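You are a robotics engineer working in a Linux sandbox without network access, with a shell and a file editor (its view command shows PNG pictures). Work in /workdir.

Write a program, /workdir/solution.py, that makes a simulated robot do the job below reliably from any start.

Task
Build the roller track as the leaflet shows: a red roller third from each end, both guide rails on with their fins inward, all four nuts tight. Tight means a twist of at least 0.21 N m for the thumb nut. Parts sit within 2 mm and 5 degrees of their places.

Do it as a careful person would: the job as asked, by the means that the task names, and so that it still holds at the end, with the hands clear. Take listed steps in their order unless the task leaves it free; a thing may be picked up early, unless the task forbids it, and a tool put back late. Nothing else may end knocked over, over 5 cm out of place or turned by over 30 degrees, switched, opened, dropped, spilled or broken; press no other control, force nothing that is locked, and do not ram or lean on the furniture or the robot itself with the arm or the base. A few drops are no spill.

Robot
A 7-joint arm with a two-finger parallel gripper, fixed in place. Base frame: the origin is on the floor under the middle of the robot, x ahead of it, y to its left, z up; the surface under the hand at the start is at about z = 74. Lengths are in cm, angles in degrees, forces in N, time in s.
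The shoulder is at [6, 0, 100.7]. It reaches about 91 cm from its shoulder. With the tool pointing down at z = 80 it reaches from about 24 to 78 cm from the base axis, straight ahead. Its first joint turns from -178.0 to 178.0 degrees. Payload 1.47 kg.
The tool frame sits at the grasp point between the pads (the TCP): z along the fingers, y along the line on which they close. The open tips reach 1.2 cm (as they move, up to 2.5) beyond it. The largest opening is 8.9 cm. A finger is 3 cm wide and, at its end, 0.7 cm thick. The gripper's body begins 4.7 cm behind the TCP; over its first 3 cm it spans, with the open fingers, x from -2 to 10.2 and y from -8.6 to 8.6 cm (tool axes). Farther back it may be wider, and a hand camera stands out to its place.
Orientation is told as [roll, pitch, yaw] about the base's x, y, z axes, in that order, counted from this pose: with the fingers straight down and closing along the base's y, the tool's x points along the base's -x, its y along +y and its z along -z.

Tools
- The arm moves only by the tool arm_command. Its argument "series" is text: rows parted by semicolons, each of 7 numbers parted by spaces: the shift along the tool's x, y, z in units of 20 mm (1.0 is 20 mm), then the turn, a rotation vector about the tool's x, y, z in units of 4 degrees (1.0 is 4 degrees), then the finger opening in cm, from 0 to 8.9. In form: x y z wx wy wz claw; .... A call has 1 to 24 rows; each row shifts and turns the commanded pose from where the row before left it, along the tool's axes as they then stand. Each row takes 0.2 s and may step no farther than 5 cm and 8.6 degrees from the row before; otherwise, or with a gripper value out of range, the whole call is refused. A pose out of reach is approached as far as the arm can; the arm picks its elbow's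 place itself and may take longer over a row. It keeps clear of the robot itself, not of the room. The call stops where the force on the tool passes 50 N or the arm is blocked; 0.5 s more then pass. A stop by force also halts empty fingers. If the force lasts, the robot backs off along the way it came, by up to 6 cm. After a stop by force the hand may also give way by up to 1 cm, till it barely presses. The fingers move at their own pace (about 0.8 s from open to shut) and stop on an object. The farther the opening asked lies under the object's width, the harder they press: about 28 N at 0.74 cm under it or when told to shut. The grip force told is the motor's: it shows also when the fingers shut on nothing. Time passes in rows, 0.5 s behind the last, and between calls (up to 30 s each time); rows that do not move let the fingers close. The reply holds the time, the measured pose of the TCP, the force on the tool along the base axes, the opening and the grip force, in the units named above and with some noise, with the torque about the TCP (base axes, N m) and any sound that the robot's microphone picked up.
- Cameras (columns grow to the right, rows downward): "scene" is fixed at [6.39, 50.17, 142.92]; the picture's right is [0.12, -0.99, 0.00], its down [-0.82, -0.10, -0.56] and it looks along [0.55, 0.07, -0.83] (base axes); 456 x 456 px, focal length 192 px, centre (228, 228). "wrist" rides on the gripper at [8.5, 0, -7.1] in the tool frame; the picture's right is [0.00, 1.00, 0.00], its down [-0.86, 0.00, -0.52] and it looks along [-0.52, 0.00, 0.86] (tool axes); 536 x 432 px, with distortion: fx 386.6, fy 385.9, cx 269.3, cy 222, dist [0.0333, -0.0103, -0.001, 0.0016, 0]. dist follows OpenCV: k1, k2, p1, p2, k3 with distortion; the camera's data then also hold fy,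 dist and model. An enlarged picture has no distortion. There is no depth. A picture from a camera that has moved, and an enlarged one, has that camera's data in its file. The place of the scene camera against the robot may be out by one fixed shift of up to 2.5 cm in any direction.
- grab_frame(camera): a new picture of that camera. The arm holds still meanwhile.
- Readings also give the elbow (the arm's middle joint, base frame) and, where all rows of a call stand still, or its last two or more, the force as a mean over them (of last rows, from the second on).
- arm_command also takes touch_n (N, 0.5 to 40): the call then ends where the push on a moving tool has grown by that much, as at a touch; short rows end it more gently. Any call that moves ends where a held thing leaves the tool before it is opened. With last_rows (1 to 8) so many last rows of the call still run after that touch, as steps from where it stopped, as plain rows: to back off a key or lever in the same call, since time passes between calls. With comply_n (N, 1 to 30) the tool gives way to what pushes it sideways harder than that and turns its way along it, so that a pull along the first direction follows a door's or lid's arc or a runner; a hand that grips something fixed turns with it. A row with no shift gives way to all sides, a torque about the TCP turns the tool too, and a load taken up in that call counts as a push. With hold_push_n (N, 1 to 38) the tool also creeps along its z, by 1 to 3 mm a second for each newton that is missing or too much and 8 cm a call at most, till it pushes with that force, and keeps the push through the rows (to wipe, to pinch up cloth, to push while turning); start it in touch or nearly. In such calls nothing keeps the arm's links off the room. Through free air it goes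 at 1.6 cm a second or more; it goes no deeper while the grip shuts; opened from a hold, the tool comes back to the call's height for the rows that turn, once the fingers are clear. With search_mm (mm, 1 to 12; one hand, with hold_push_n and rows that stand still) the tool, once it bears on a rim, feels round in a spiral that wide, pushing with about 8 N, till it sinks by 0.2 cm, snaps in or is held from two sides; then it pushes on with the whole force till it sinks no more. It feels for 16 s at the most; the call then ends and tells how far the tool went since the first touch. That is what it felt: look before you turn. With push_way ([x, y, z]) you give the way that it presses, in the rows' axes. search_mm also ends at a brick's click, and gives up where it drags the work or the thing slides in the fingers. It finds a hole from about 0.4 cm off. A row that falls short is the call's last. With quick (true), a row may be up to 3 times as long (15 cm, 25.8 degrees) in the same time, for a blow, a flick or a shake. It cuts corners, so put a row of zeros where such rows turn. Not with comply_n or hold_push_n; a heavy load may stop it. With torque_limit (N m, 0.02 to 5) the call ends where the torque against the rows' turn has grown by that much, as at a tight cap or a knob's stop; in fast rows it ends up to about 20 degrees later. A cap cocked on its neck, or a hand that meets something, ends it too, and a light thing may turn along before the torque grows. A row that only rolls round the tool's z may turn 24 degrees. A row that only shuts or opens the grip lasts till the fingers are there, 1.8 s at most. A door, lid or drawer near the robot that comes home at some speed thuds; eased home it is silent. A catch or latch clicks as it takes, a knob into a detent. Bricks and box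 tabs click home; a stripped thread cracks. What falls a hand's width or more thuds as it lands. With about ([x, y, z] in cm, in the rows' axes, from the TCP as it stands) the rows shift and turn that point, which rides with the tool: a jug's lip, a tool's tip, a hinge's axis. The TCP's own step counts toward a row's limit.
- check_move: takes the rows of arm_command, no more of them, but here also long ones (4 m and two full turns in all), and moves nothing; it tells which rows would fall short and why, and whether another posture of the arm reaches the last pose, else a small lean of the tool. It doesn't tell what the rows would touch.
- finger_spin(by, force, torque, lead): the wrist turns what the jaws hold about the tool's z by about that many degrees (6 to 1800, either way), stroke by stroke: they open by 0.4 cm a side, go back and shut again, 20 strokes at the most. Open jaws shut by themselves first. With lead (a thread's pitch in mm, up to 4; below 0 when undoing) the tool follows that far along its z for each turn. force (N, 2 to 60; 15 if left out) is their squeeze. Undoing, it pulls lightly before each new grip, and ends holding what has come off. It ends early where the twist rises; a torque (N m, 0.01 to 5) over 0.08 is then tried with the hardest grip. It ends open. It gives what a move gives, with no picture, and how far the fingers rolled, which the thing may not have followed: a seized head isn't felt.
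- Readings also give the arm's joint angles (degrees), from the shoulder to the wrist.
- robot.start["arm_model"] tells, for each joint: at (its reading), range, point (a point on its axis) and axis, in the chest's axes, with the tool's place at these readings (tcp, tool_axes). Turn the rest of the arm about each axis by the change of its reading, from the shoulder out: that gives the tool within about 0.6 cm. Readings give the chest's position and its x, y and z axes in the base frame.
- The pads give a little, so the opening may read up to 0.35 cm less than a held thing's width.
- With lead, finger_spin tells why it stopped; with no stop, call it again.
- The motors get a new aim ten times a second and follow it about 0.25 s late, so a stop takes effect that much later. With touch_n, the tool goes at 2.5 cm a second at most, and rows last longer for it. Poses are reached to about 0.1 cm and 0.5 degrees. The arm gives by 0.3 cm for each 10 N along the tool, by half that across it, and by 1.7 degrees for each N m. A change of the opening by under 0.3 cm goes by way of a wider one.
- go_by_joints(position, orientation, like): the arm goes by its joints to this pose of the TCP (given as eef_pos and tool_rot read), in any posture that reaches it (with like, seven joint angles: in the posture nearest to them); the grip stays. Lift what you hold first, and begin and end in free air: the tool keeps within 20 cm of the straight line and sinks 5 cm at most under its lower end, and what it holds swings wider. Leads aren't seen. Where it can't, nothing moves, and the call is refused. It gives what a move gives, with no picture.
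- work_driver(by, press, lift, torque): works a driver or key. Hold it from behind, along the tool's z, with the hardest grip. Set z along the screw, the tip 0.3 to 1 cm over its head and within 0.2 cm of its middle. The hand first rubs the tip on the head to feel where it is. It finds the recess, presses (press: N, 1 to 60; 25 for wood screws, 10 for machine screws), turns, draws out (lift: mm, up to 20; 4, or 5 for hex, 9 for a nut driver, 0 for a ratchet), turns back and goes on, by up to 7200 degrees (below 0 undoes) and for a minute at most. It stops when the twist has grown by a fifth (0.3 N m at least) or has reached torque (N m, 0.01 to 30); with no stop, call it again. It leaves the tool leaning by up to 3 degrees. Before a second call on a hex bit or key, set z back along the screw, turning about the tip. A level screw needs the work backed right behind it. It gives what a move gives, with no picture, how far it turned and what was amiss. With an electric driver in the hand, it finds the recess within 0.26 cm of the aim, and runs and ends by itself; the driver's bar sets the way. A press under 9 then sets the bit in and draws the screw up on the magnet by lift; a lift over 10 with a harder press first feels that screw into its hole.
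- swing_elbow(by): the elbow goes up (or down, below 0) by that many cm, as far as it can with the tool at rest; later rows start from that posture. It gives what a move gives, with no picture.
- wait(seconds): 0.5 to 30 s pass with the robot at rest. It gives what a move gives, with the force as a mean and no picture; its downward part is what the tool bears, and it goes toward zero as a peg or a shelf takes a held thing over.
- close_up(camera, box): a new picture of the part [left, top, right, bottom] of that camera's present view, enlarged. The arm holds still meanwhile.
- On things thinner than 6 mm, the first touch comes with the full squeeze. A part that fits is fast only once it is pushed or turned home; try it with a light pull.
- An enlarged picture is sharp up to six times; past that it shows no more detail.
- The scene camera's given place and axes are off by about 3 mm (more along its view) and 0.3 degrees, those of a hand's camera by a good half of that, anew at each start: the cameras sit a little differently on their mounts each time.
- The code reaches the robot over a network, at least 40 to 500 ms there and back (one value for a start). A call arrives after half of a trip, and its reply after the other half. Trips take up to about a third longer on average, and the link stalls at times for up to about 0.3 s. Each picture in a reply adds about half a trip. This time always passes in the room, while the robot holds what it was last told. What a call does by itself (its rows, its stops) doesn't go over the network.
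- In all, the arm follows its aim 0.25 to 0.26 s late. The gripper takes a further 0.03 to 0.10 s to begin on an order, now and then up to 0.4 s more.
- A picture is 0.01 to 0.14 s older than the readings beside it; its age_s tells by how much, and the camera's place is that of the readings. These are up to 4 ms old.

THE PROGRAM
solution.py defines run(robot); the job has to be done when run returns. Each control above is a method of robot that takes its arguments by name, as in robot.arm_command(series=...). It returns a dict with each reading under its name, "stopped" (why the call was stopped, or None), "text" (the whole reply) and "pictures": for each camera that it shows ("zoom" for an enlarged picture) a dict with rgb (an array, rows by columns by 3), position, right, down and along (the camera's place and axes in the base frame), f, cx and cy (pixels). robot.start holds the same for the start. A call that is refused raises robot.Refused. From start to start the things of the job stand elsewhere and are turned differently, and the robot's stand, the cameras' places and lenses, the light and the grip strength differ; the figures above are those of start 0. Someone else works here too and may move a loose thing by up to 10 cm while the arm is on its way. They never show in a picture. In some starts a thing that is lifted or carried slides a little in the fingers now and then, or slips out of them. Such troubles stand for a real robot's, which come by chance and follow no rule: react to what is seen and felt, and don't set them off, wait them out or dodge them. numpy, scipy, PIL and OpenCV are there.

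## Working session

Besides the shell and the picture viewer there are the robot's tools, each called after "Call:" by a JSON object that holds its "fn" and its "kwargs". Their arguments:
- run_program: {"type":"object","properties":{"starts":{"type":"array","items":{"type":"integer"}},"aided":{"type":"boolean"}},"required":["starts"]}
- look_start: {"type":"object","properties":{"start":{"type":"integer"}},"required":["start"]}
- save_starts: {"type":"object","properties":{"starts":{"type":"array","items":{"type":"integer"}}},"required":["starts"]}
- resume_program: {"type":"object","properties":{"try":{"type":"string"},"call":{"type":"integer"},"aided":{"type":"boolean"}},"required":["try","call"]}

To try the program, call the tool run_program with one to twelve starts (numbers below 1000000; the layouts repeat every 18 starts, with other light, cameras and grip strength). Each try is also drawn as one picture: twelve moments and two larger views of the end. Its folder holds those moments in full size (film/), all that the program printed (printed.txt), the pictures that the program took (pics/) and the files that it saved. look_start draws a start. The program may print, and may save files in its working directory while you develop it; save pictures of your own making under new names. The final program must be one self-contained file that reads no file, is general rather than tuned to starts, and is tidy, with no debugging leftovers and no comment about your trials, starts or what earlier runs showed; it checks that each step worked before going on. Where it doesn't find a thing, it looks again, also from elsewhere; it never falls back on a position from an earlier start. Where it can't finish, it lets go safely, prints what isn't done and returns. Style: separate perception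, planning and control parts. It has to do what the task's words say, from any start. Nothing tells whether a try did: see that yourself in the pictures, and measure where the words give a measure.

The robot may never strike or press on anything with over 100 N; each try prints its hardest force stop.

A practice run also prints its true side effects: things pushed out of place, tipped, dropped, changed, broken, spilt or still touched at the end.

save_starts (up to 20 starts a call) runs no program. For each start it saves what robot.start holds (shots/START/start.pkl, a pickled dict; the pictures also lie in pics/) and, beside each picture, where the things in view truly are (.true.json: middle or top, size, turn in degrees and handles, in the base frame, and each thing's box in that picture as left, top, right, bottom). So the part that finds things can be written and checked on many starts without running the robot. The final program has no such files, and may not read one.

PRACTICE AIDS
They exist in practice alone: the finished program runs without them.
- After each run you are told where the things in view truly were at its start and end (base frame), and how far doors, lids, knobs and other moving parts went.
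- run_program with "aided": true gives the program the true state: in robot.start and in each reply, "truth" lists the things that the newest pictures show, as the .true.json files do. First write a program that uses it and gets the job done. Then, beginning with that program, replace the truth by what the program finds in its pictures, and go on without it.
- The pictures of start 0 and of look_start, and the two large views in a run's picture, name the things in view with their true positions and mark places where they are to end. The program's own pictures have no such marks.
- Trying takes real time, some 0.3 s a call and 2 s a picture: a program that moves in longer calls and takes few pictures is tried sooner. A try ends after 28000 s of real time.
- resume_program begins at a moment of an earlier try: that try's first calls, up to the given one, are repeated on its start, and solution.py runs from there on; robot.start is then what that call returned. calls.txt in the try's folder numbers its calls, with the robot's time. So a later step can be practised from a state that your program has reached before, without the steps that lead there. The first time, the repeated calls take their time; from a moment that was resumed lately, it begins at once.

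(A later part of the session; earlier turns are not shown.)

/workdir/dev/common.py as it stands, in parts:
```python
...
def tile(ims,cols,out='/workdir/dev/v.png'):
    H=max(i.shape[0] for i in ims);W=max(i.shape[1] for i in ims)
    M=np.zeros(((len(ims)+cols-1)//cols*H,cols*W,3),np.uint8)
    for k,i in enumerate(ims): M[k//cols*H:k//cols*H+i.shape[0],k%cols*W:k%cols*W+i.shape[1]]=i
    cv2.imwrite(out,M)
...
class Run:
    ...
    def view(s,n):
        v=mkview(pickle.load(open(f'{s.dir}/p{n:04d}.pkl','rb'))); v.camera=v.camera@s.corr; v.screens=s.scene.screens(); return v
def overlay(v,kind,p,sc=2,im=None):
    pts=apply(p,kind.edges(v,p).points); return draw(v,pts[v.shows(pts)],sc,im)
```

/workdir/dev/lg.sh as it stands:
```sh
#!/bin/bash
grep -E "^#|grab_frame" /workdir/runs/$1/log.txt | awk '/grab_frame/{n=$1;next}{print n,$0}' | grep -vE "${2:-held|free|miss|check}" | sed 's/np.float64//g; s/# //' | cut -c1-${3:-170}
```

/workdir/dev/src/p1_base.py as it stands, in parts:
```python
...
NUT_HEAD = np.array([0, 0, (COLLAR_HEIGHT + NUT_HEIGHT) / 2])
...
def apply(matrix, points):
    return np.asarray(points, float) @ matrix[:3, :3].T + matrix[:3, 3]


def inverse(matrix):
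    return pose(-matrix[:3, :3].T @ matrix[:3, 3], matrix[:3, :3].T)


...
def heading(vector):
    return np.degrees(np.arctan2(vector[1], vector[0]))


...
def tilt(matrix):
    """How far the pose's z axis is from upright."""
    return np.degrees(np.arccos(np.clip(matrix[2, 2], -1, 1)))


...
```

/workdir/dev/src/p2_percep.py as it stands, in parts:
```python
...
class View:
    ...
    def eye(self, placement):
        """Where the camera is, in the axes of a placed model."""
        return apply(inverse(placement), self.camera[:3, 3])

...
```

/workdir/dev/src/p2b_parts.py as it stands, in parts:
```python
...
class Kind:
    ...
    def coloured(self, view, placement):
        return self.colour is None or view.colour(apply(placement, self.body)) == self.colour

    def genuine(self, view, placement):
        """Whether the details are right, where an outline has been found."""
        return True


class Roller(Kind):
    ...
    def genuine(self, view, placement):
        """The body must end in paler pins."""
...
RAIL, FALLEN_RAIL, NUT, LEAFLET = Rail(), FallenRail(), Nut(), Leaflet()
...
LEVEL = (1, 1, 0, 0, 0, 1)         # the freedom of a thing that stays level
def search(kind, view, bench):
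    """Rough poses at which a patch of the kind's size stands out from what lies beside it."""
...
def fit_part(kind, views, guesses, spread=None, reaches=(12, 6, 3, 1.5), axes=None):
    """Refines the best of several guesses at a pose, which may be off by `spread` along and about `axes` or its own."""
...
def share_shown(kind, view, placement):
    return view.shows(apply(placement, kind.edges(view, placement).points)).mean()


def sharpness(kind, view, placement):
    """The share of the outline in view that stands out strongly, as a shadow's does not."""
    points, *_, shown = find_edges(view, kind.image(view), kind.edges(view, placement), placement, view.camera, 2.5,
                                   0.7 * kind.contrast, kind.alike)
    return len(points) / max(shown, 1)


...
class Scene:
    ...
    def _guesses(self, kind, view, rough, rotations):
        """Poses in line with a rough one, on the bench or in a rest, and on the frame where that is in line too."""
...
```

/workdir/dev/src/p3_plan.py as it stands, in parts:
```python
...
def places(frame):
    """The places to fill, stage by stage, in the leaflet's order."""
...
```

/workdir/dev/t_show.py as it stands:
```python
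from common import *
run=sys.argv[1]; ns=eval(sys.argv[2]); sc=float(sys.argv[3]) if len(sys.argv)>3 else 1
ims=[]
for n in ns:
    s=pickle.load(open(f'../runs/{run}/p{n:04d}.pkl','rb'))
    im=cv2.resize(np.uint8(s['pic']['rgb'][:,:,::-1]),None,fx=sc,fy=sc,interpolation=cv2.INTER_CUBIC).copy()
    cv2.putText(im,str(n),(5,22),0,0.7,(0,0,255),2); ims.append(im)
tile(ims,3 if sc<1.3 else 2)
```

```bash
cd /workdir/dev; python3 t_show.py 027_start115 '[447,455,469]' 1.0; ./lg.sh 027_start115 | tail -40; cat ../runs/027_start115/printed.txt
```

```text
406 grasp [56.886, 46.875, 76.742] tw 0.0 lean 0.0 3.9 0.0 None
413 height 0.91 [-0.022, 0.194, 0.91]
413 height 0.181 [0.083, 0.193, 0.181]
419 SETBACK the part is not where it should be in the fingers
419 ===== far right nut 1
429 hint [56.925, 46.832, 73.992] 1.0 [([56.7, 46.6, 74.0], 1.0)]
431 refit [56.709, 46.615, 73.999] nut [(0, (0.01), (0.99), (1.15)), (180, (0.39), (0.97), (1.08))]
431 grasp [56.707, 46.613, 76.742] tw -0.0 lean 0.0 3.9 0.0 None
438 height 0.62 [0.008, -0.027, 0.62]
438 height 0.62 [0.008, -0.027, 0.62]
438 SETBACK the nut did not get tight: the grip shut on nothing
438 ===== far right nut 2
455 hint [64.947, 30.821, 78.991] 1.0 []
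469 hint [64.919, 30.619, 78.985] 1.0 []
475 hint [65.128, 30.513, 78.932] 1.0 []
475 SETBACK no loose nut is to be seen
475 ===== far right nut 3
485 hint [64.938, 30.779, 79.01] 0.946 []
499 hint [64.958, 30.621, 78.99] 1.0 []
505 hint [65.124, 30.498, 78.932] 1.0 []
505 SETBACK no loose nut is to be seen
505 ===== far right nut 4
515 hint [64.948, 30.801, 79.021] 1.0 []
523 hint [20.379, -7.718, 75.478] 0.919 []
531 hint [64.913, 30.64, 78.99] 1.0 []
537 hint [65.148, 30.501, 78.945] 1.0 []
537 SETBACK no loose nut is to be seen
537 ===== far right nut 5
547 hint [64.955, 30.815, 79.003] 0.946 []
563 SETBACK no loose nut is to be seen
563 ===== far right nut 6
575 hint [64.964, 30.826, 79.01] 0.972 []
589 hint [64.925, 30.656, 78.984] 1.0 []
595 hint [65.168, 30.488, 78.93] 1.0 []
595 SETBACK no loose nut is to be seen
595 ===== far right nut 7
605 hint [64.962, 30.822, 78.995] 1.0 []
619 hint [64.897, 30.629, 78.985] 0.974 []
625 hint [65.143, 30.494, 78.943] 1.0 []
625 SETBACK no loose nut is to be seen
far right nut: the part is not where it should be in the fingers
far right nut: the nut did not get tight: the grip shut on nothing
far right nut: no loose nut is to be seen
far right nut: no loose nut is to be seen
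far right nut: no loose nut is to be seen
far right nut: no loose nut is to be seen
far right nut: no loose nut is to be seen
far right nut: no loose nut is to be seen
Stopped: gave up on the far right nut
Not done: far right nut.
```

View /workdir/dev/v.png

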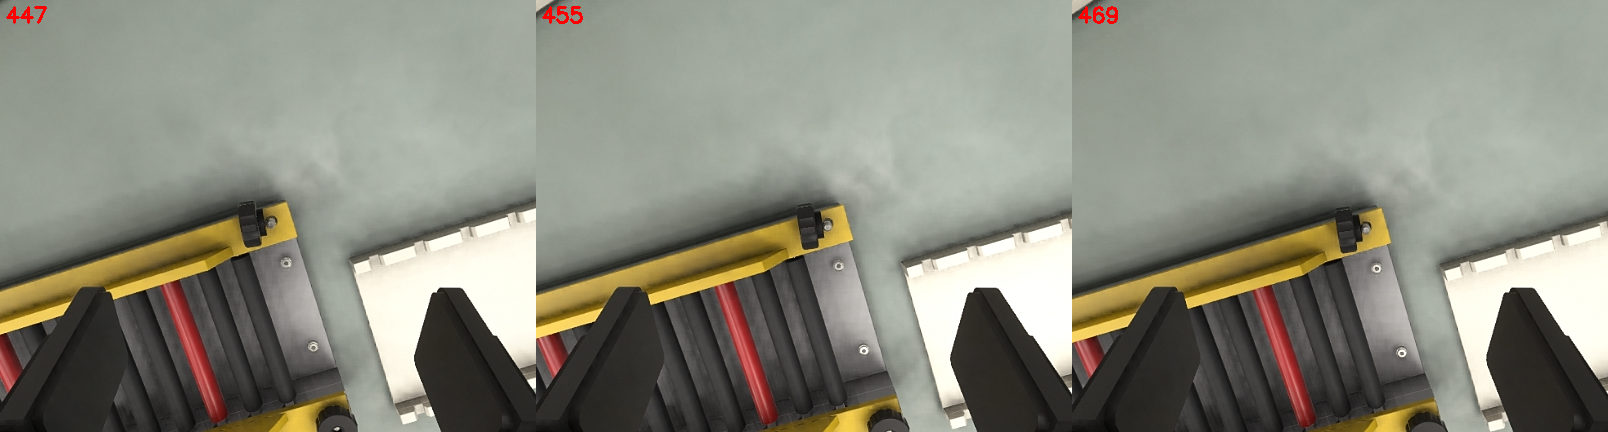

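```bash
cd /workdir/dev; awk '$1>=436 && $1<=446 || /^# (height|held|miss)/' ../runs/027_start115/log.txt | tail -22 | cut -c1-330
cat > t29.py <<'E'
from common import *
R=Run('027_start115'); sc=R.scene
P=[p for s in places(R.frame) for p in s]
sc.filled=P[:-1]
ims=[]
for n in (447,455,469,475):
    v=R.view(n)
    print(n)
    for rough in search(NUT,v,sc.bench):
        g=sc._guesses(NUT,v,rough,[np.eye(3)])
        if not g: continue
        if np.linalg.norm(g[-1][:2,3]-(64.4,31.1))>4: continue
        spread = np.multiply(NUT.spread, (1, 1, 0.1, 1, 1, 1))
        p,f=fit_part(NUT,[v],g,spread*LEVEL)
        o,b=fit_part(NUT,[v],g+sc._guesses(NUT,v,rough,NUT.upsets),spread)
        print('  ',rough[:3,3].round(1),p[:3,3].round(1),round(f.support,2),'|',apply(o,NUT_HEAD).round(1),round(tilt(o)),round(b.support,2),sharpness(NUT,v,o),NUT.coloured(v,o),NUT.genuine(v,o))
        ims.append(overlay(v,NUT,o,2)[300:600,350:750])
if ims: tile(ims,3)
E
python3 t29.py
```

```text
# height 0.68 [-0.043, 0.105, 0.68]
# height 0.68 [-0.043, 0.105, 0.68]
# held nut [-0.068, -0.017, 2.878] was [-0.071, -0.0, 2.878] sup 0.96
# miss [[0.008, -0.009, 1.26]]
# height 0.91 [-0.022, 0.194, 0.91]
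# height 0.181 [0.083, 0.193, 0.181]
# held nut [-0.585, -0.009, 2.878] was [-0.068, 0.0, 2.878] sup 0.54
436 arm_co 1  t 1276.8 [56.77, 46.55, 76.73] [-0.3, 0.1, -137.5] F [-0.4, -0.3, 0.3] T [0.02, 0.05, -0.01] g 2.67 22.1 J [36, 59, 11, 62, -11, 61, 5]  {'mean force': [0.13, -0.3, 0.36]}
437 arm_co 17  t 1280.9 [64.8, 30.37, 83.72] [0.0, 0.2, -152.7] F [0.2, -0.5, -1.4] T [0.01, -0.02, 0.0] g 2.67 21.2 J [22, 46, 8, 72, -6, 62, 3]  {'mean force': [0.19, -0.09, -0.24]}
438 grab_frame {'camera': 'wrist'} 
# held nut [-0.013, -0.02, 2.738] was [-0.009, 0.0, 2.738] sup 0.968
439 arm_co 2 {'touch_n': 10} t 1282.4 [64.71, 30.31, 82.1] [0.0, 0.2, -152.7] F [0.6, 0.9, 0.8] T [-0.03, 0.04, 0.03] g 2.67 22.0 J [22, 47, 8, 73, -6, 60, 3]  
440 arm_co 2  t 1283.3 [64.9, 30.13, 82.03] [-0.1, 0.2, -152.7] F [-0.1, -0.3, -0.3] T [-0.01, 0.01, -0.01] g 2.67 22.1 J [22, 47, 8, 73, -6, 60, 3]  
441 arm_co 2  t 1284.3 [64.89, 30.14, 82.04] [-0.1, 0.2, -152.7] F [-0.1, -0.9, -0.3] T [-0.05, -0.01, 0.03] g 2.67 22.1 J [22, 47, 8, 73, -6, 60, 3]  
442 arm_co 2  t 1285.3 [64.79, 30.21, 82.15] [0.1, -0.3, -153.1] F [-0.9, 0.5, -0.9] T [-0.02, -0.02, 0.01] g 2.67 21.7 J [22, 47, 8, 72, -6, 61, 4]  
# miss [[-0.049, -0.026, 1.37]]
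443 arm_co 12 {'touch_n': 3} t 1287.3 [64.83, 30.17, 81.4] [0.1, -0.3, -153.1] F [1.4, -1.0, -2.6] T [-0.01, -0.03, -0.01] g 2.7 21.3 J [22, 48, 8, 73, -7, 60, 4] stopped in row 8: the force on the tool changed by as much as was asked; the commanded pos 
# height 0.62 [0.008, -0.027, 0.62]
# height 0.62 [0.008, -0.027, 0.62]
444 finger 1 {'by': 1800, 'torque': 0.3, 'lead': 1.0} t 1307.3 [64.21, 30.85, 81.86] [-0.1, -0.1, -143.1] F [0.0, 0.6, 0.5] T [0.03, 0.02, 0.0] g 1.39 22.0 J [21, 47, 10, 74, -8, 60, -5] the grip shut on nothing {'mean force': [-1.08, 1.97, -0.04], 'fingers rolled': 170.0, 'strokes': 2}
445 arm_co 4  t 1308.6 [64.21, 30.76, 87.75] [-0.1, -0.1, -143.0] F [0.7, -0.6, 0.4] T [-0.02, 0.01, -0.01] g 3.54 0.0 J [21, 43, 10, 70, -8, 67, -5]  
446 arm_co 8  t 1311.4 [63.66, 29.59, 92.81] [-0.1, 21.8, -152.8] F [0.4, -0.4, 0.9] T [-0.02, 0.02, -0.02] g 8.89 0.0 J [19, 22, 10, 102, -6, 34, 4]  {'mean force': [0.12, 0.21, -0.1]}
447
   [64.3 31.4 75. ] [64.  31.1 74. ] 0.65 | [65.  31.2 75.4] 96 0.82 0.65625 True False
   [59.9 30.  75. ] [60.5 30.5 77.6] 0.4 | [60.1 30.  75.4] 83 0.65 0.65625 True True
455
   [64.4 31.3 75. ] [64.4 30.6 74. ] 0.45 | [64.1 32.2 75.4] 92 0.83 0.4 True True
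   [60.  29.9 75. ] [60.5 30.5 77.6] 0.51 | [60.1 29.9 75.4] 87 0.69 0.5645161290322581 True True
   [63.4 34.3 75. ] [63.3 34.1 74. ] 0.13 | [63.1 33.8 75.4] 81 0.59 0.2 True True
469
   [64.5 31.3 75. ] [64.1 30.7 74. ] 0.45 | [64.3 31.  75.4] 95 0.85 0.23076923076923078 True False
   [59.9 29.9 75. ] [60.4 30.5 77.6] 0.4 | [60.1 29.9 75.4] 87 0.62 0.5873015873015873 True True
   [63.3 34.3 75. ] [63.  33.9 74. ] 0.29 | [63.1 33.9 75.4] 86 0.5 0.23404255319148937 True True
475
   [64.5 31.4 75. ] [64.1 30.8 74. ] 0.55 | [64.9 31.2 75.4] 90 0.85 0.48148148148148145 True False
   [59.9 30.  75. ] [60.5 30.5 77.6] 0.47 | [60.1 29.9 75.4] 86 0.62 0.5555555555555556 True True
   [63.3 34.2 75. ] [62.8 34.  74. ] 0.31 | [63.1 33.8 75.4] 81 0.58 0.2 True True
```

```bash
cd /workdir/dev; for d in ../runs/027_start1{08,09,10,11,12,13,15,16}; do grep -B1 -A2 "^# height 0\.[5-9]" $d/log.txt | grep -E "touch_n': 3|finger" | sed -E "s/ t [0-9.]+ / /; s/T \[[^]]*\]//; s/J \[[^]]*\]//" | cut -c1-150 ; echo; done | head -80
```

```text
272 arm_co 11 {'touch_n': 3} [23.29, 43.82, 81.68] [0.1, 0.0, -111.8] F [1.0, -0.4, -0.4]  g 2.76 28.2  stopped in row 7: the force on the tool change
274 finger 1 {'by': 1800, 'torque': 0.3, 'lead': 1.0} [23.28, 43.74, 81.28] [-1.1, -0.6, 88.1] F [-0.3, 0.0, 0.0]  g 4.11 0.1   {'mean force': [0.03, 
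301 arm_co 11 {'touch_n': 3} [43.9, 23.38, 81.55] [-0.2, -0.1, -148.3] F [0.0, -1.1, 0.2]  g 2.72 28.1  stopped in row 8: the force on the tool change
302 finger 1 {'by': 1800, 'torque': 0.3, 'lead': 1.0} [43.84, 23.35, 81.27] [-0.1, 0.1, 52.0] F [-0.1, 0.0, -0.5]  g 4.12 0.1   {'mean force': [0.14, 
338 arm_co 12 {'touch_n': 3} [33.64, 54.12, 81.57] [-0.1, -0.1, -117.3] F [-0.4, -1.3, 0.6]  g 2.83 28.4  stopped in row 9: the force on the tool chan
339 finger 1 {'by': 1800, 'torque': 0.3, 'lead': 1.0} [33.66, 54.16, 81.36] [0.8, -0.6, 63.4] F [0.9, 1.7, 0.3]  g 4.21 0.0   {'mean force': [-0.01, 0
379 arm_co 11 {'touch_n': 3} [54.14, 33.67, 81.47] [0.1, 0.1, -145.0] F [-0.4, 0.3, -0.5]  g 2.77 27.6  stopped in row 8: the force on the tool change
380 finger 1 {'by': 1800, 'torque': 0.3, 'lead': 1.0} [54.19, 33.64, 81.13] [0.8, 0.0, 24.7] F [0.3, 0.6, -1.1]  g 4.11 0.2   {'mean force': [-0.16, -

266 arm_co 12 {'touch_n': 3} [26.9, 40.26, 81.73] [-0.1, 0.1, -117.1] F [-1.5, 0.2, -0.6]  g 2.73 26.2  stopped in row 7: the force on the tool change
268 finger 1 {'by': 1800, 'torque': 0.3, 'lead': 1.0} [26.84, 40.28, 81.3] [-0.1, -1.6, 83.6] F [0.7, 0.4, 0.0]  g 4.14 0.1   {'mean force': [-0.24, -
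294 arm_co 11 {'touch_n': 3} [47.33, 19.78, 81.47] [0.0, 0.0, -154.7] F [1.1, 0.6, -0.1]  g 2.8 26.0  stopped in row 7: the force on the tool changed 
295 finger 1 {'by': 1800, 'torque': 0.3, 'lead': 1.0} [47.39, 19.76, 81.29] [0.5, 0.5, 44.7] F [0.2, -0.5, -0.1]  g 4.21 0.1   {'mean force': [0.01, 0
337 arm_co 12 {'touch_n': 3} [37.27, 50.74, 81.43] [-0.2, 0.0, -121.5] F [-0.9, -0.5, 0.3]  g 2.78 25.8  stopped in row 11: the force on the tool chan
338 finger 1 {'by': 1800, 'torque': 0.3, 'lead': 1.0} [37.16, 50.64, 81.2] [-0.8, -0.1, 58.1] F [-0.5, 1.0, -0.5]  g 4.21 0.1   {'mean force': [-0.16,
379 arm_co 11 {'touch_n': 3} [57.68, 30.14, 81.33] [0.3, 0.0, -149.8] F [0.2, 0.2, -0.6]  g 2.78 25.2  stopped in row 9: the force on the tool changed
380 finger 1 {'by': 1800, 'torque': 0.3, 'lead': 1.0} [57.71, 30.12, 81.01] [0.1, 0.1, 29.9] F [0.0, -0.5, -0.4]  g 4.15 0.1   {'mean force': [0.04, -

278 arm_co 11 {'touch_n': 3} [37.52, 9.45, 81.7] [0.0, -0.3, -163.4] F [-0.5, 3.0, -0.7]  g 2.79 28.4  stopped in row 7: the force on the tool changed
280 finger 1 {'by': 1800, 'torque': 0.3, 'lead': 1.0} [37.47, 9.48, 81.1] [-0.3, 0.2, -3.8] F [0.0, 0.5, 0.2]  g 4.21 0.0   {'mean force': [-0.14, 0.1
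304 arm_co 11 {'touch_n': 3} [37.55, -19.53, 81.55] [0.0, 0.3, 148.1] F [0.0, -0.2, -0.4]  g 2.72 27.9  stopped in row 7: the force on the tool change
305 finger 1 {'by': 1800, 'torque': 0.3, 'lead': 1.0} [37.44, -19.52, 81.29] [-0.1, 0.1, -2.2] F [0.7, 0.4, -0.2]  g 4.13 0.0   {'mean force': [-0.14,
332 arm_co 12 {'touch_n': 3} [52.02, 9.45, 81.48] [0.0, 0.2, -168.8] F [0.0, -0.1, 0.0]  g 2.77 28.0  stopped in row 8: the force on the tool changed 
333 finger 1 {'by': 1800, 'torque': 0.3, 'lead': 1.0} [52.16, 9.45, 81.22] [0.7, 0.0, 0.7] F [0.1, -0.5, 0.1]  g 4.17 0.1   {'mean force': [0.12, -0.0
378 arm_co 12 {'touch_n': 3} [52.23, -19.56, 81.56] [0.3, -0.2, 156.7] F [-0.1, 0.4, -0.2]  g 2.75 27.9  stopped in row 10: the force on the tool chan
379 finger 1 {'by': 1800, 'torque': 0.3, 'lead': 1.0} [52.1, -19.56, 81.23] [0.8, 0.0, -33.4] F [0.2, 0.2, -0.2]  g 4.15 0.0   {'mean force': [-0.24, 

307 arm_co 11 {'touch_n': 3} [30.43, 29.72, 81.69] [-0.2, 0.2, -129.5] F [0.5, -0.2, 0.6]  g 2.67 28.3  stopped in row 9: the force on the tool change
308 finger 1 {'by': 1800, 'torque': 0.3, 'lead': 1.0} [30.41, 29.79, 81.45] [0.4, -0.3, 80.1] F [-0.5, -0.6, -1.0]  g 4.13 0.0   {'mean force': [0.37,
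333 arm_co 13 {'touch_n': 3} [50.88, 9.2, 81.63] [-0.2, 0.0, -168.5] F [-0.5, 0.6, -0.6]  g 2.77 27.9  stopped in row 9: the force on the tool changed
334 finger 1 {'by': 1800, 'torque': 0.3, 'lead': 1.0} [50.91, 9.21, 81.4] [0.2, 0.8, 30.9] F [0.1, 0.0, 0.6]  g 4.14 0.0   {'mean force': [-0.25, 0.01
358 arm_co 13 {'touch_n': 3} [40.66, 39.94, 81.58] [-0.1, 0.4, -131.2] F [0.4, -0.7, 1.7]  g 2.74 27.9  stopped in row 9: the force on the tool change
359 finger 1 {'by': 1800, 'torque': 0.3, 'lead': 1.0} [40.7, 40.05, 81.38] [-0.4, 0.7, 68.7] F [0.6, -0.7, -0.1]  g 4.09 0.2   {'mean force': [-0.1, 0
401 arm_co 11 {'touch_n': 3} [61.14, 19.3, 81.86] [0.3, -0.2, -160.7] F [-0.2, 0.3, 0.0]  g 2.79 28.1  stopped in row 8: the force on the tool changed
403 finger 1 {'by': 1800, 'torque': 0.3, 'lead': 1.0} [61.19, 19.53, 81.37] [-0.3, -1.1, 8.6] F [0.5, -0.9, 0.0]  g 4.21 0.0   {'mean force': [-0.17, 

278 arm_co 11 {'touch_n': 3} [30.49, 36.92, 81.44] [0.2, 0.0, -123.9] F [0.2, 0.4, 0.3]  g 2.76 28.2  stopped in row 9: the force on the tool changed 
304 arm_co 11 {'touch_n': 3} [50.83, 16.26, 81.23] [0.2, 0.1, -160.2] F [2.0, 2.3, -1.2]  g 2.72 28.3  stopped in row 9: the force on the tool changed
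305 finger 1 {'by': 1800, 'torque': 0.3, 'lead': 1.0} [50.96, 16.28, 81.1] [0.9, -0.1, 39.5] F [0.0, -0.2, -0.6]  g 4.12 0.0   {'mean force': [-0.17, 
330 arm_co 12 {'touch_n': 3} [40.78, 47.2, 81.36] [0.4, -0.3, -126.4] F [0.1, -0.5, 0.7]  g 2.69 27.6  stopped in row 8: the force on the tool changed
331 finger 1 {'by': 1800, 'torque': 0.3, 'lead': 1.0} [40.72, 47.12, 81.14] [0.0, 0.2, 42.6] F [0.5, 1.0, 0.1]  g 4.13 0.1   {'mean force': [0.01, 0.0
372 arm_co 11 {'touch_n': 3} [61.25, 26.6, 81.56] [0.0, -0.4, -154.2] F [-1.1, 2.1, -2.6]  g 2.72 27.3  stopped in row 8: the force on the tool change
373 finger 1 {'by': 1800, 'torque': 0.3, 'lead': 1.0} [61.23, 26.58, 81.46] [0.6, -0.4, 25.6] F [0.1, -0.8, -0.6]  g 4.13 0.1   {'mean force': [-0.26,

293 arm_co 11 {'touch_n': 3} [12.73, 47.43, 81.51] [0.2, -0.1, -97.8] F [0.6, -0.7, 0.7]  g 2.79 22.8  stopped in row 9: the force on the tool changed
294 finger 1 {'by': 1800, 'torque': 0.3, 'lead': 1.0} [12.74, 47.38, 81.28] [0.6, 0.3, 71.2] F [0.4, -0.7, -0.2]  g 4.18 0.0   {'mean force': [-0.16, 
319 arm_co 12 {'touch_n': 3} [33.22, 26.85, 81.53] [0.1, 0.0, -135.7] F [1.3, -0.4, -0.7]  g 2.72 22.7  stopped in row 9: the force on the tool change
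320 finger 1 {'by': 1800, 'torque': 0.3, 'lead': 1.0} [33.26, 26.82, 81.18] [0.8, 0.3, 74.0] F [-0.2, -0.4, 0.4]  g 4.17 0.1   {'mean force': [-0.11, 
359 arm_co 11 {'touch_n': 3} [23.06, 57.79, 81.52] [0.2, 0.0, -105.9] F [-1.2, 0.2, 0.0]  g 2.69 22.8  stopped in row 8: the force on the tool changed
360 finger 1 {'by': 1800, 'torque': 0.3, 'lead': 1.0} [23.06, 57.7, 81.21] [0.5, 0.2, 73.3] F [-0.6, -1.2, 0.1]  g 4.12 0.0   {'mean force': [0.13, -0
386 arm_co 12 {'touch_n': 3} [43.52, 37.17, 81.58] [-0.1, 0.1, -135.2] F [-0.1, -0.7, 0.4]  g 2.76 23.0  stopped in row 9: the force on the tool chang
387 finger 1 {'by': 1800, 'torque': 0.3, 'lead': 1.0} [43.54, 37.19, 81.37] [-0.5, 0.6, 34.5] F [0.5, 0.3, 0.5]  g 4.15 0.0   {'mean force': [-0.05, 0

289 arm_co 11 {'touch_n': 3} [33.99, 40.4, 81.53] [0.1, 0.2, -124.6] F [0.1, 0.2, -0.1]  g 2.76 21.8  stopped in row 8: the force on the tool changed 
290 finger 1 {'by': 1800, 'torque': 0.3, 'lead': 1.0} [33.95, 40.29, 81.2] [0.1, -0.6, 84.9] F [-0.7, 0.1, 0.5]  g 4.19 0.1   {'mean force': [0.12, 0.
335 arm_co 11 {'touch_n': 3} [54.48, 19.78, 81.64] [0.1, 0.1, -157.7] F [-1.4, 0.6, 0.6]  g 2.72 22.0  stopped in row 8: the force on the tool changed
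349 arm_co 12 {'touch_n': 3} [54.57, 19.99, 81.61] [0.0, 0.2, -157.8] F [0.2, -0.6, 0.3]  g 2.65 22.0  stopped in row 9: the force on the tool changed
391 arm_co 11 {'touch_n': 3} [44.23, 50.65, 81.59] [0.2, 0.2, -126.9] F [0.2, -0.3, -0.5]  g 2.72 21.8  stopped in row 8: the force on the tool change
392 finger 1 {'by': 1800, 'torque': 0.3, 'lead': 1.0} [44.26, 50.59, 81.36] [0.6, 0.1, 62.4] F [-0.2, -0.1, 0.1]  g 4.17 0.0   {'mean force': [-0.13, 
416 arm_co 11 {'touch_n': 3} [65.01, 30.36, 81.83] [-0.1, -0.1, -152.6] F [-0.4, -0.7, 0.3]  g 2.79 22.0  stopped in row 5: the force on the tool chan
443 arm_co 12 {'touch_n': 3} [64.83, 30.17, 81.4] [0.1, -0.3, -153.1] F [1.4, -1.0, -2.6]  g 2.7 21.3  stopped in row 8: the force on the tool changed
444 finger 1 {'by': 1800, 'torque': 0.3, 'lead': 1.0} [64.21, 30.85, 81.86] [-0.1, -0.1, -143.1] F [0.0, 0.6, 0.5]  g 1.39 22.0  the grip shut on noth

300 arm_co 11 {'touch_n': 3} [26.9, 40.36, 81.43] [0.2, 0.1, -117.1] F [0.7, 0.2, 0.3]  g 2.81 27.8  stopped in row 7: the force on the tool changed b
301 finger 1 {'by': 1800, 'torque': 0.3, 'lead': 1.0} [26.86, 40.28, 81.1] [0.3, 0.8, 83.2] F [1.5, 0.4, -0.6]  g 4.19 0.0   {'mean force': [-0.03, 0.
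325 arm_co 12 {'touch_n': 3} [47.28, 19.77, 81.3] [-0.1, -0.1, -154.3] F [0.1, 0.3, -0.1]  g 2.75 28.3  stopped in row 9: the force on the tool change
326 finger 1 {'by': 1800, 'torque': 0.3, 'lead': 1.0} [47.41, 19.81, 81.03] [0.6, -0.1, 45.3] F [0.2, -0.4, 0.9]  g 4.14 0.1   {'mean force': [0.01, 0
366 arm_co 12 {'touch_n': 3} [37.17, 50.6, 81.46] [0.1, 0.3, -121.4] F [-0.4, -1.2, 0.4]  g 2.78 27.7  stopped in row 9: the force on the tool changed
367 finger 1 {'by': 1800, 'torque': 0.3, 'lead': 1.0} [37.21, 50.6, 81.21] [1.0, -0.5, 57.5] F [0.0, 0.5, 1.2]  g 4.17 0.0   {'mean force': [0.02, -0.
405 arm_co 11 {'touch_n': 3} [57.66, 30.16, 81.59] [0.1, 0.3, -149.9] F [-0.1, -1.0, -0.2]  g 2.77 28.0  stopped in row 7: the force on the tool chang
407 finger 1 {'by': 1800, 'torque': 0.3, 'lead': 1.0} [57.63, 30.13, 80.89] [-1.3, -1.1, 28.8] F [-0.5, -0.1, -0.4]  g 4.21 0.0   {'mean force': [0.17
```

```bash
cd /workdir/dev; cp -r src src_bak7; sed -n 1,190p src/p2_percep.py
```

```text
# =============================================================================
# Perception
# =============================================================================

def camera_pose(picture):
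    left, _, right = np.linalg.svd(np.array([picture["right"], picture["down"], picture["along"]], float).T)
    return pose(picture["position"], left @ right)


class View:
    """A picture of the hand camera, with the camera's pose and the hand's state."""

    def __init__(self, picture, camera, tool, gap):
        self.rgb = picture["rgb"].astype(np.float32)
        self.height, self.width = self.rgb.shape[:2]
        self.focal = np.array([picture["f"], picture.get("fy", picture["f"])], float)
        self.centre = np.array([picture["cx"], picture["cy"]], float)
        self.distortion = np.array(picture.get("dist", np.zeros(5)), float)
        self.camera, self.tool = camera, tool
        self.screens = []
        self.fingers = self.mask([apply(tool, solid) for solid in finger_solids(gap)], 4)
        self.light = np.percentile(self.rgb[self.fingers == 0, 1], 70)

    def mask(self, solids, margin):
        """The pixels that these convex solids cover, and a margin round them."""
        mask = np.zeros((self.height, self.width), np.uint8)
        for solid in solids:
            cv2.fillConvexPoly(mask, cv2.convexHull(np.int32(np.round(self.project(solid)))), 1)
        return cv2.dilate(mask, np.ones((2 * margin + 1, 2 * margin + 1), np.uint8))

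    def project(self, points, camera=None):
        local = apply(inverse(self.camera if camera is None else camera), points)
        depth = np.maximum(local[..., 2], 0.5)
        x, y = local[..., 0] / depth, local[..., 1] / depth
        k1, k2, p1, p2, k3 = self.distortion
        r2 = np.minimum(x * x + y * y, 2.0)
        gain = 1 + r2 * (k1 + r2 * (k2 + r2 * k3))
        bent = np.stack([x * gain + 2 * p1 * x * y + p2 * (r2 + 2 * x * x),
                         y * gain + 2 * p2 * x * y + p1 * (r2 + 2 * y * y)], axis=-1)
        return bent * self.focal + self.centre

    def sample(self, image, pixels):
        """The image's values at a two-dimensional array of pixel positions."""
        return cv2.remap(image, np.float32(pixels), None, cv2.INTER_LINEAR, borderValue=0)

    def sees(self, pixels):
        pixels = np.asarray(pixels)
        u, v = np.round(pixels[..., 0]).astype(int), np.round(pixels[..., 1]).astype(int)
        inside = (u >= 1) & (u < self.width - 1) & (v >= 1) & (v < self.height - 1)
        return inside & (self.fingers[np.where(inside, v, 0), np.where(inside, u, 0)] == 0)

    def shows(self, points):
        """Which points are in the picture, with neither a finger nor one of the screens in front."""
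        shown = self.sees(self.project(points))
        for screen in self.screens:
            shown &= ~screen.hides(points, self.camera[:3, 3])
        return shown

    def values(self, image, points):
        return self.sample(image, self.project(points)[None])[0]

    def eye(self, placement):
        """Where the camera is, in the axes of a placed model."""
        return apply(inverse(placement), self.camera[:3, 3])

    def brightness(self):
        return np.log(self.rgb.mean(axis=2) + 12)

    def darkness(self):
        return self.rgb[..., 1] / -self.light

    def redness(self):
        """High on red things, also where they lie in a shadow."""
        return (0.5 * self.rgb[..., 0] - 1.5 * self.rgb[..., 1]) / self.light

    def colour(self, points):
        """Whether what is shown at these points is "red", "black" or neither."""
        points = points[self.shows(points)]
        if not len(points):
            return None
        red, green, _ = self.values(self.rgb, points).T
        if np.median((red + 12) / (green + 12)) > 1.5:
            return "red"
        return "black" if np.percentile(green, 75) < 0.6 * self.light else None

    def yellowness(self):
        return (self.rgb[..., :2].min(axis=2) - self.rgb[..., 2]) / (self.rgb.max(axis=2) + 40)

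    def tint(self):
        """How much more red than green there is, in light and shadow alike."""
        smooth = np.log(cv2.GaussianBlur(self.rgb, (0, 0), 2.0) + 12)
        return smooth[..., 0] - smooth[..., 1]

    def whiteness(self):
        """High on what is paler than the bench, and level on all else."""
        palest = np.log(self.rgb.min(axis=2) + 12)
        return np.maximum(palest, np.percentile(palest[self.fingers == 0], 40))


class Plan:
    """A level grid in the base frame, on which views are redrawn as seen from above."""

    def __init__(self, low, high, z, cell):
        self.low, self.z, self.cell = np.array(low, float), z, cell
        xs, ys = (np.arange(a, b, cell) for a, b in zip(low, high))
        self.points = np.stack([*np.meshgrid(xs, ys), np.full((len(ys), len(xs)), z)], axis=-1)

    @classmethod
    def under(cls, views, z, cell, limit=60.0):
        """The grid that covers what these views show at height z."""
        corners = []
        for view in views:
            pixels = np.array([(u, v) for u in (0, view.width) for v in (0, view.height)])
            rays = np.c_[(pixels - view.centre) / view.focal, np.ones(4)] @ view.camera[:3, :3].T
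            run = (view.camera[2, 3] - z) / np.maximum(-rays[:, 2:], 0.05) * rays[:, :2]
            corners += list(view.camera[:2, 3] + np.clip(run, -limit, limit))
        return cls(np.min(corners, axis=0), np.max(corners, axis=0), z, cell)

    def redraw(self, view, image):
        """The image on the grid, and where the view shows the grid."""
        pixels = view.project(self.points)
        return view.sample(image, pixels), view.sees(pixels)

    def place(self, column, row):
        return self.low + self.cell * np.array([column, row])


# ---- Fitting models to edges -------------------------------------------------

Edges = namedtuple("Edges", "points tangents inward")
Edges.__doc__ = "Points on a model's edges, the edges' directions, and directions towards their marked side."


class Fit(namedtuple("Fit", "values found support")):
    """Fitted values, how many edge points were found, and their share of those expected."""

    def merit(self):
        return self.support * np.sqrt(self.found)


def polygon_edges(polygons, step=0.25):
    """Edge points round level polygons whose corners run anticlockwise."""
    points, tangents = [], []
    for polygon in polygons:
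        for a, b in zip(polygon, np.roll(polygon, -1, axis=0)):
            length = np.linalg.norm(b - a)
            count = max(1, round(length / step))
            shares = (np.arange(count) + 1) / (count + 1)
            points += list(a + shares[:, None] * (b - a))
            tangents += [(b - a) / length] * count
    tangents = np.array(tangents)
    return Edges(np.array(points), tangents, np.cross((0, 0, 1), tangents))


def rectangle(x0, x1, y0, y1, z):
    (x0, x1), (y0, y1) = sorted((x0, x1)), sorted((y0, y1))
    return np.array([(x0, y0, z), (x1, y0, z), (x1, y1, z), (x0, y1, z)], float)


def find_edges(view, image, edges, placement, camera, reach, least, alike=None):
    """Searches across the projected edges for steps at which the image rises towards the marked side.

    Returns the points found, their pixels, the edges' normals there, their weights, and how many could be expected:
    those in view, but for some that border on another thing like it, as alike(points, values beside them) tells.
    """
    pixels, ahead, aside = (view.project(apply(placement, edges.points + 0.01 * way), camera)
                            for way in (0, edges.tangents, edges.inward))
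    along = (ahead - pixels) / np.maximum(np.linalg.norm(ahead - pixels, axis=1, keepdims=True), 1e-9)
    normals = along[:, ::-1] * (-1, 1)
    normals *= np.sign(np.sum(normals * (aside - pixels), axis=1, keepdims=True))
    shown = view.shows(apply(placement, edges.points)) & view.sees(pixels + 3 * normals) & view.sees(pixels - 3 * normals)
    points, pixels, along, normals = edges.points[shown], pixels[shown], along[shown], normals[shown]
    if not len(points):
        return points, pixels, normals, np.zeros(0), 0
    offsets = np.arange(-reach - 3, reach + 3.01, 0.5)
    line = pixels[:, None] + offsets[None, :, None] * normals[:, None]
    profile = np.mean([view.sample(image, line + k * along[:, None]) for k in (-1, 0, 1)], axis=0)
    taps = np.arange(-3, 3.01, 0.5)
    kernel = taps * np.exp(-taps ** 2 / 1.6)
    rise = cv2.filter2D(profile, -1, np.float32(2 * kernel / np.abs(kernel).sum())[None])
    peaks = (rise >= np.roll(rise, 1, axis=1)) & (rise > np.roll(rise, -1, axis=1))
    usable = peaks & (np.abs(offsets) <= reach) & view.sees(line - 2 * normals[:, None]) \
        & view.sees(line + 2 * normals[:, None])
    merit = np.where(usable, rise * np.exp(-(offsets / reach) ** 2), 0)
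    rows, best = np.arange(len(points)), np.clip(merit.argmax(axis=1), 1, len(offsets) - 2)
    before, top, after = (rise[rows, best + k] for k in (-1, 0, 1))
    offset = offsets[best] + 0.25 * (before - after) / np.minimum(before - 2 * top + after, -1e-9)
    found = (merit.max(axis=1) > 0) & (top > least)
```

```bash
cd /workdir/dev; cat > t29.py <<'E'
from common import *
R=Run('027_start115'); sc=R.scene
P=[p for s in places(R.frame) for p in s]
sc.filled=P[:-1]
ims=[]
print(apply(inverse(R.frame),(64.4,31.1,79.5)))
for n in (447,455,469,475):
    v=R.view(n)
    print(n)
    for rough in search(NUT,v,sc.bench):
        if np.linalg.norm(rough[:2,3]-(64.4,31.1))>1.5: continue
        spread = np.multiply(NUT.spread, (1, 1, 0.1, 1, 1, 1))
        for g in sc._guesses(NUT,v,rough,NUT.upsets):
            o,b=fit_part(NUT,[v],[g],spread)
            print('  ',apply(inverse(R.frame),apply(g,NUT_HEAD)).round(1),apply(o,NUT_HEAD).round(1),round(tilt(o)),round(heading(o[:3,2])),round(b.support,2),b.found,round(share_shown(NUT,v,o),2),round(sharpness(NUT,v,o),2),NUT.coloured(v,o),NUT.genuine(v,o))
E
python3 t29.py | head -60; sed -n 190,240p src/p2_percep.py
```

```text
[13.55113605  7.65679826  5.50824729]
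447
   [13.3  7.9  1.4] [64.3 31.1 75.4] 86 -4 0.9 18 0.33 0.7 True False
   [13.3  7.9  1.4] [64.9 31.2 75.4] 93 32 0.97 29 0.52 0.62 True False
   [13.3  7.9  1.4] [64.3 31.5 75.4] 79 72 0.91 20 0.4 0.33 True False
   [13.3  7.9  1.4] [63.8 31.5 75.4] 82 119 0.95 21 0.34 0.86 True False
   [13.3  7.9  1.4] [64.1 31.2 75.4] 92 173 0.86 24 0.44 0.52 True False
   [13.3  7.9  1.4] [64.5 31.1 75.4] 98 -134 0.88 28 0.54 0.39 False False
   [13.3  7.9  1.4] [64.2 31.1 75.4] 76 -99 0.96 23 0.41 0.32 True False
   [13.3  7.9  1.4] [63.9 31.4 75.4] 90 -60 0.93 25 0.41 0.54 True False
455
   [13.4  7.8  1.4] [64.2 31.2 75.4] 73 8 0.8 16 0.35 0.37 True False
   [13.4  7.8  1.4] [64.1 32.2 75.4] 92 46 0.87 26 0.49 0.43 True True
   [13.4  7.8  1.4] [63.9 31.5 75.4] 81 84 0.85 17 0.31 0.63 True False
   [13.4  7.8  1.4] [64.  31.1 75.4] 97 131 0.95 19 0.39 0.62 True False
   [13.4  7.8  1.4] [64.  31.3 75.4] 100 176 0.88 21 0.43 0.38 True False
   [13.4  7.8  1.4] [64.  31.6 75.4] 91 -149 0.81 22 0.46 0.39 True False
   [13.4  7.8  1.4] [63.9 31.5 75.4] 93 -106 1.0 25 0.44 0.52 True False
   [13.4  7.8  1.4] [64.2 30.9 75.4] 91 -70 0.85 22 0.43 0.27 True False
469
   [13.5  8.   1.4] [64.6 30.7 75.4] 88 5 0.8 16 0.3 0.78 True False
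   [13.5  8.   1.4] [64.7 31.3 75.4] 91 36 0.89 24 0.44 0.48 True False
   [13.5  8.   1.4] [64.2 31.3 75.4] 79 65 0.8 16 0.3 0.33 True False
   [13.5  8.   1.4] [64.  31.2 75.4] 89 155 0.78 21 0.42 0.38 True False
   [13.5  8.   1.4] [64.  31.2 75.4] 100 168 0.88 22 0.41 0.56 True False
   [13.5  8.   1.4] [64.8 30.7 75.4] 95 -137 0.94 29 0.51 0.39 False False
   [13.5  8.   1.4] [64.2 31.  75.4] 97 -94 0.95 21 0.35 0.45 True False
   [13.5  8.   1.4] [64.3 31.  75.4] 99 -77 0.96 24 0.41 0.28 True False
475
   [13.5  8.   1.4] [64.5 30.8 75.4] 88 -3 0.85 17 0.32 0.79 True False
   [13.5  8.   1.4] [64.9 31.  75.4] 82 38 0.96 25 0.44 0.62 True False
   [13.5  8.   1.4] [64.2 31.2 75.4] 71 73 0.85 17 0.33 0.42 True False
   [13.5  8.   1.4] [64.  31.3 75.4] 86 156 0.81 22 0.47 0.41 True False
   [13.5  8.   1.4] [64.4 30.9 75.4] 84 175 0.96 25 0.45 0.59 True False
   [13.5  8.   1.4] [64.7 30.8 75.4] 97 -138 0.91 29 0.5 0.43 False False
   [13.5  8.   1.4] [64.3 31.1 75.4] 98 -93 0.96 22 0.42 0.36 True False
   [13.5  8.   1.4] [64.3 31.1 75.4] 93 -79 0.88 23 0.44 0.41 True False
    found = (merit.max(axis=1) > 0) & (top > least)
    weights = np.sqrt(np.minimum(top[found] / (4 * least), 1))
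    expected = len(points)
    if alike is not None:
        beside = view.sample(image, pixels[:, None] - [[2], [5], [9]] * normals[:, None])
        expected = max(np.sum(found | ~alike(points, beside)), 0.62 * expected)
    return points[found], (pixels + offset[:, None] * normals)[found], normals[found], weights, expected


def fit_edges(views, images, model, locate, spread, reaches, least, slack=1.2, alike=None):
    """Fits a model to the edges in several views.

    model(view, placement) gives the model's Edges, and locate(values, view) its placement and the camera's pose.
    The values start at zero and are expected within `spread`; `reaches` are the search widths in pixels, by round.
    An edge must rise by `least`, and counts as found within `slack` pixels.
    """
    spread = np.array(spread, float)
    values = np.zeros(len(spread))
    for reach in np.maximum(reaches, slack + 0.3):
        matches = []
        for view, image in zip(views, images):
            placement, camera = locate(values, view)
            matches.append(find_edges(view, image, model(view, placement), placement, camera, reach, least, alike))

        def misses(trial):
            result = []
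            for view, (points, pixels, normals, weights, _) in zip(views, matches):
                placement, camera = locate(trial, view)
                result.append(weights * np.sum((view.project(apply(placement, points), camera) - pixels) * normals, 1))
            return np.concatenate(result)

        scale = max(slack / 2.4, reach / 5)
        for _ in range(6):
            miss = misses(values)
            slopes = np.array([(misses(values + 1e-3 * unit) - miss) / 1e-3 for unit in np.eye(len(values))]).T
            trust = 1 / (1 + (miss / scale) ** 2) / scale ** 2
            values = values - np.linalg.solve(slopes.T @ (trust[:, None] * slopes) + np.diag(spread ** -2.0),
                                              slopes.T @ (trust * miss) + values / spread ** 2)
    found = np.sum(np.abs(misses(values)) < slack)
    return Fit(values, found, found / max(sum(match[4] for match in matches), 20))


# ---- The frame ---------------------------------------------------------------

def frame_tops():
    """The walls' and the teeth's top faces."""
    ends = np.r_[-FRAME_HALF_LENGTH, np.c_[SLOT_X - SLOT_HALF_MOUTH, SLOT_X + SLOT_HALF_MOUTH].ravel(),
                 FRAME_HALF_LENGTH].reshape(-1, 2)
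    faces = []
    for side in (-1, 1):
        faces.append(rectangle(-FRAME_HALF_LENGTH, FRAME_HALF_LENGTH, side * WALL_INNER, side * WALL_OUTER, FRAME_TOP))
```

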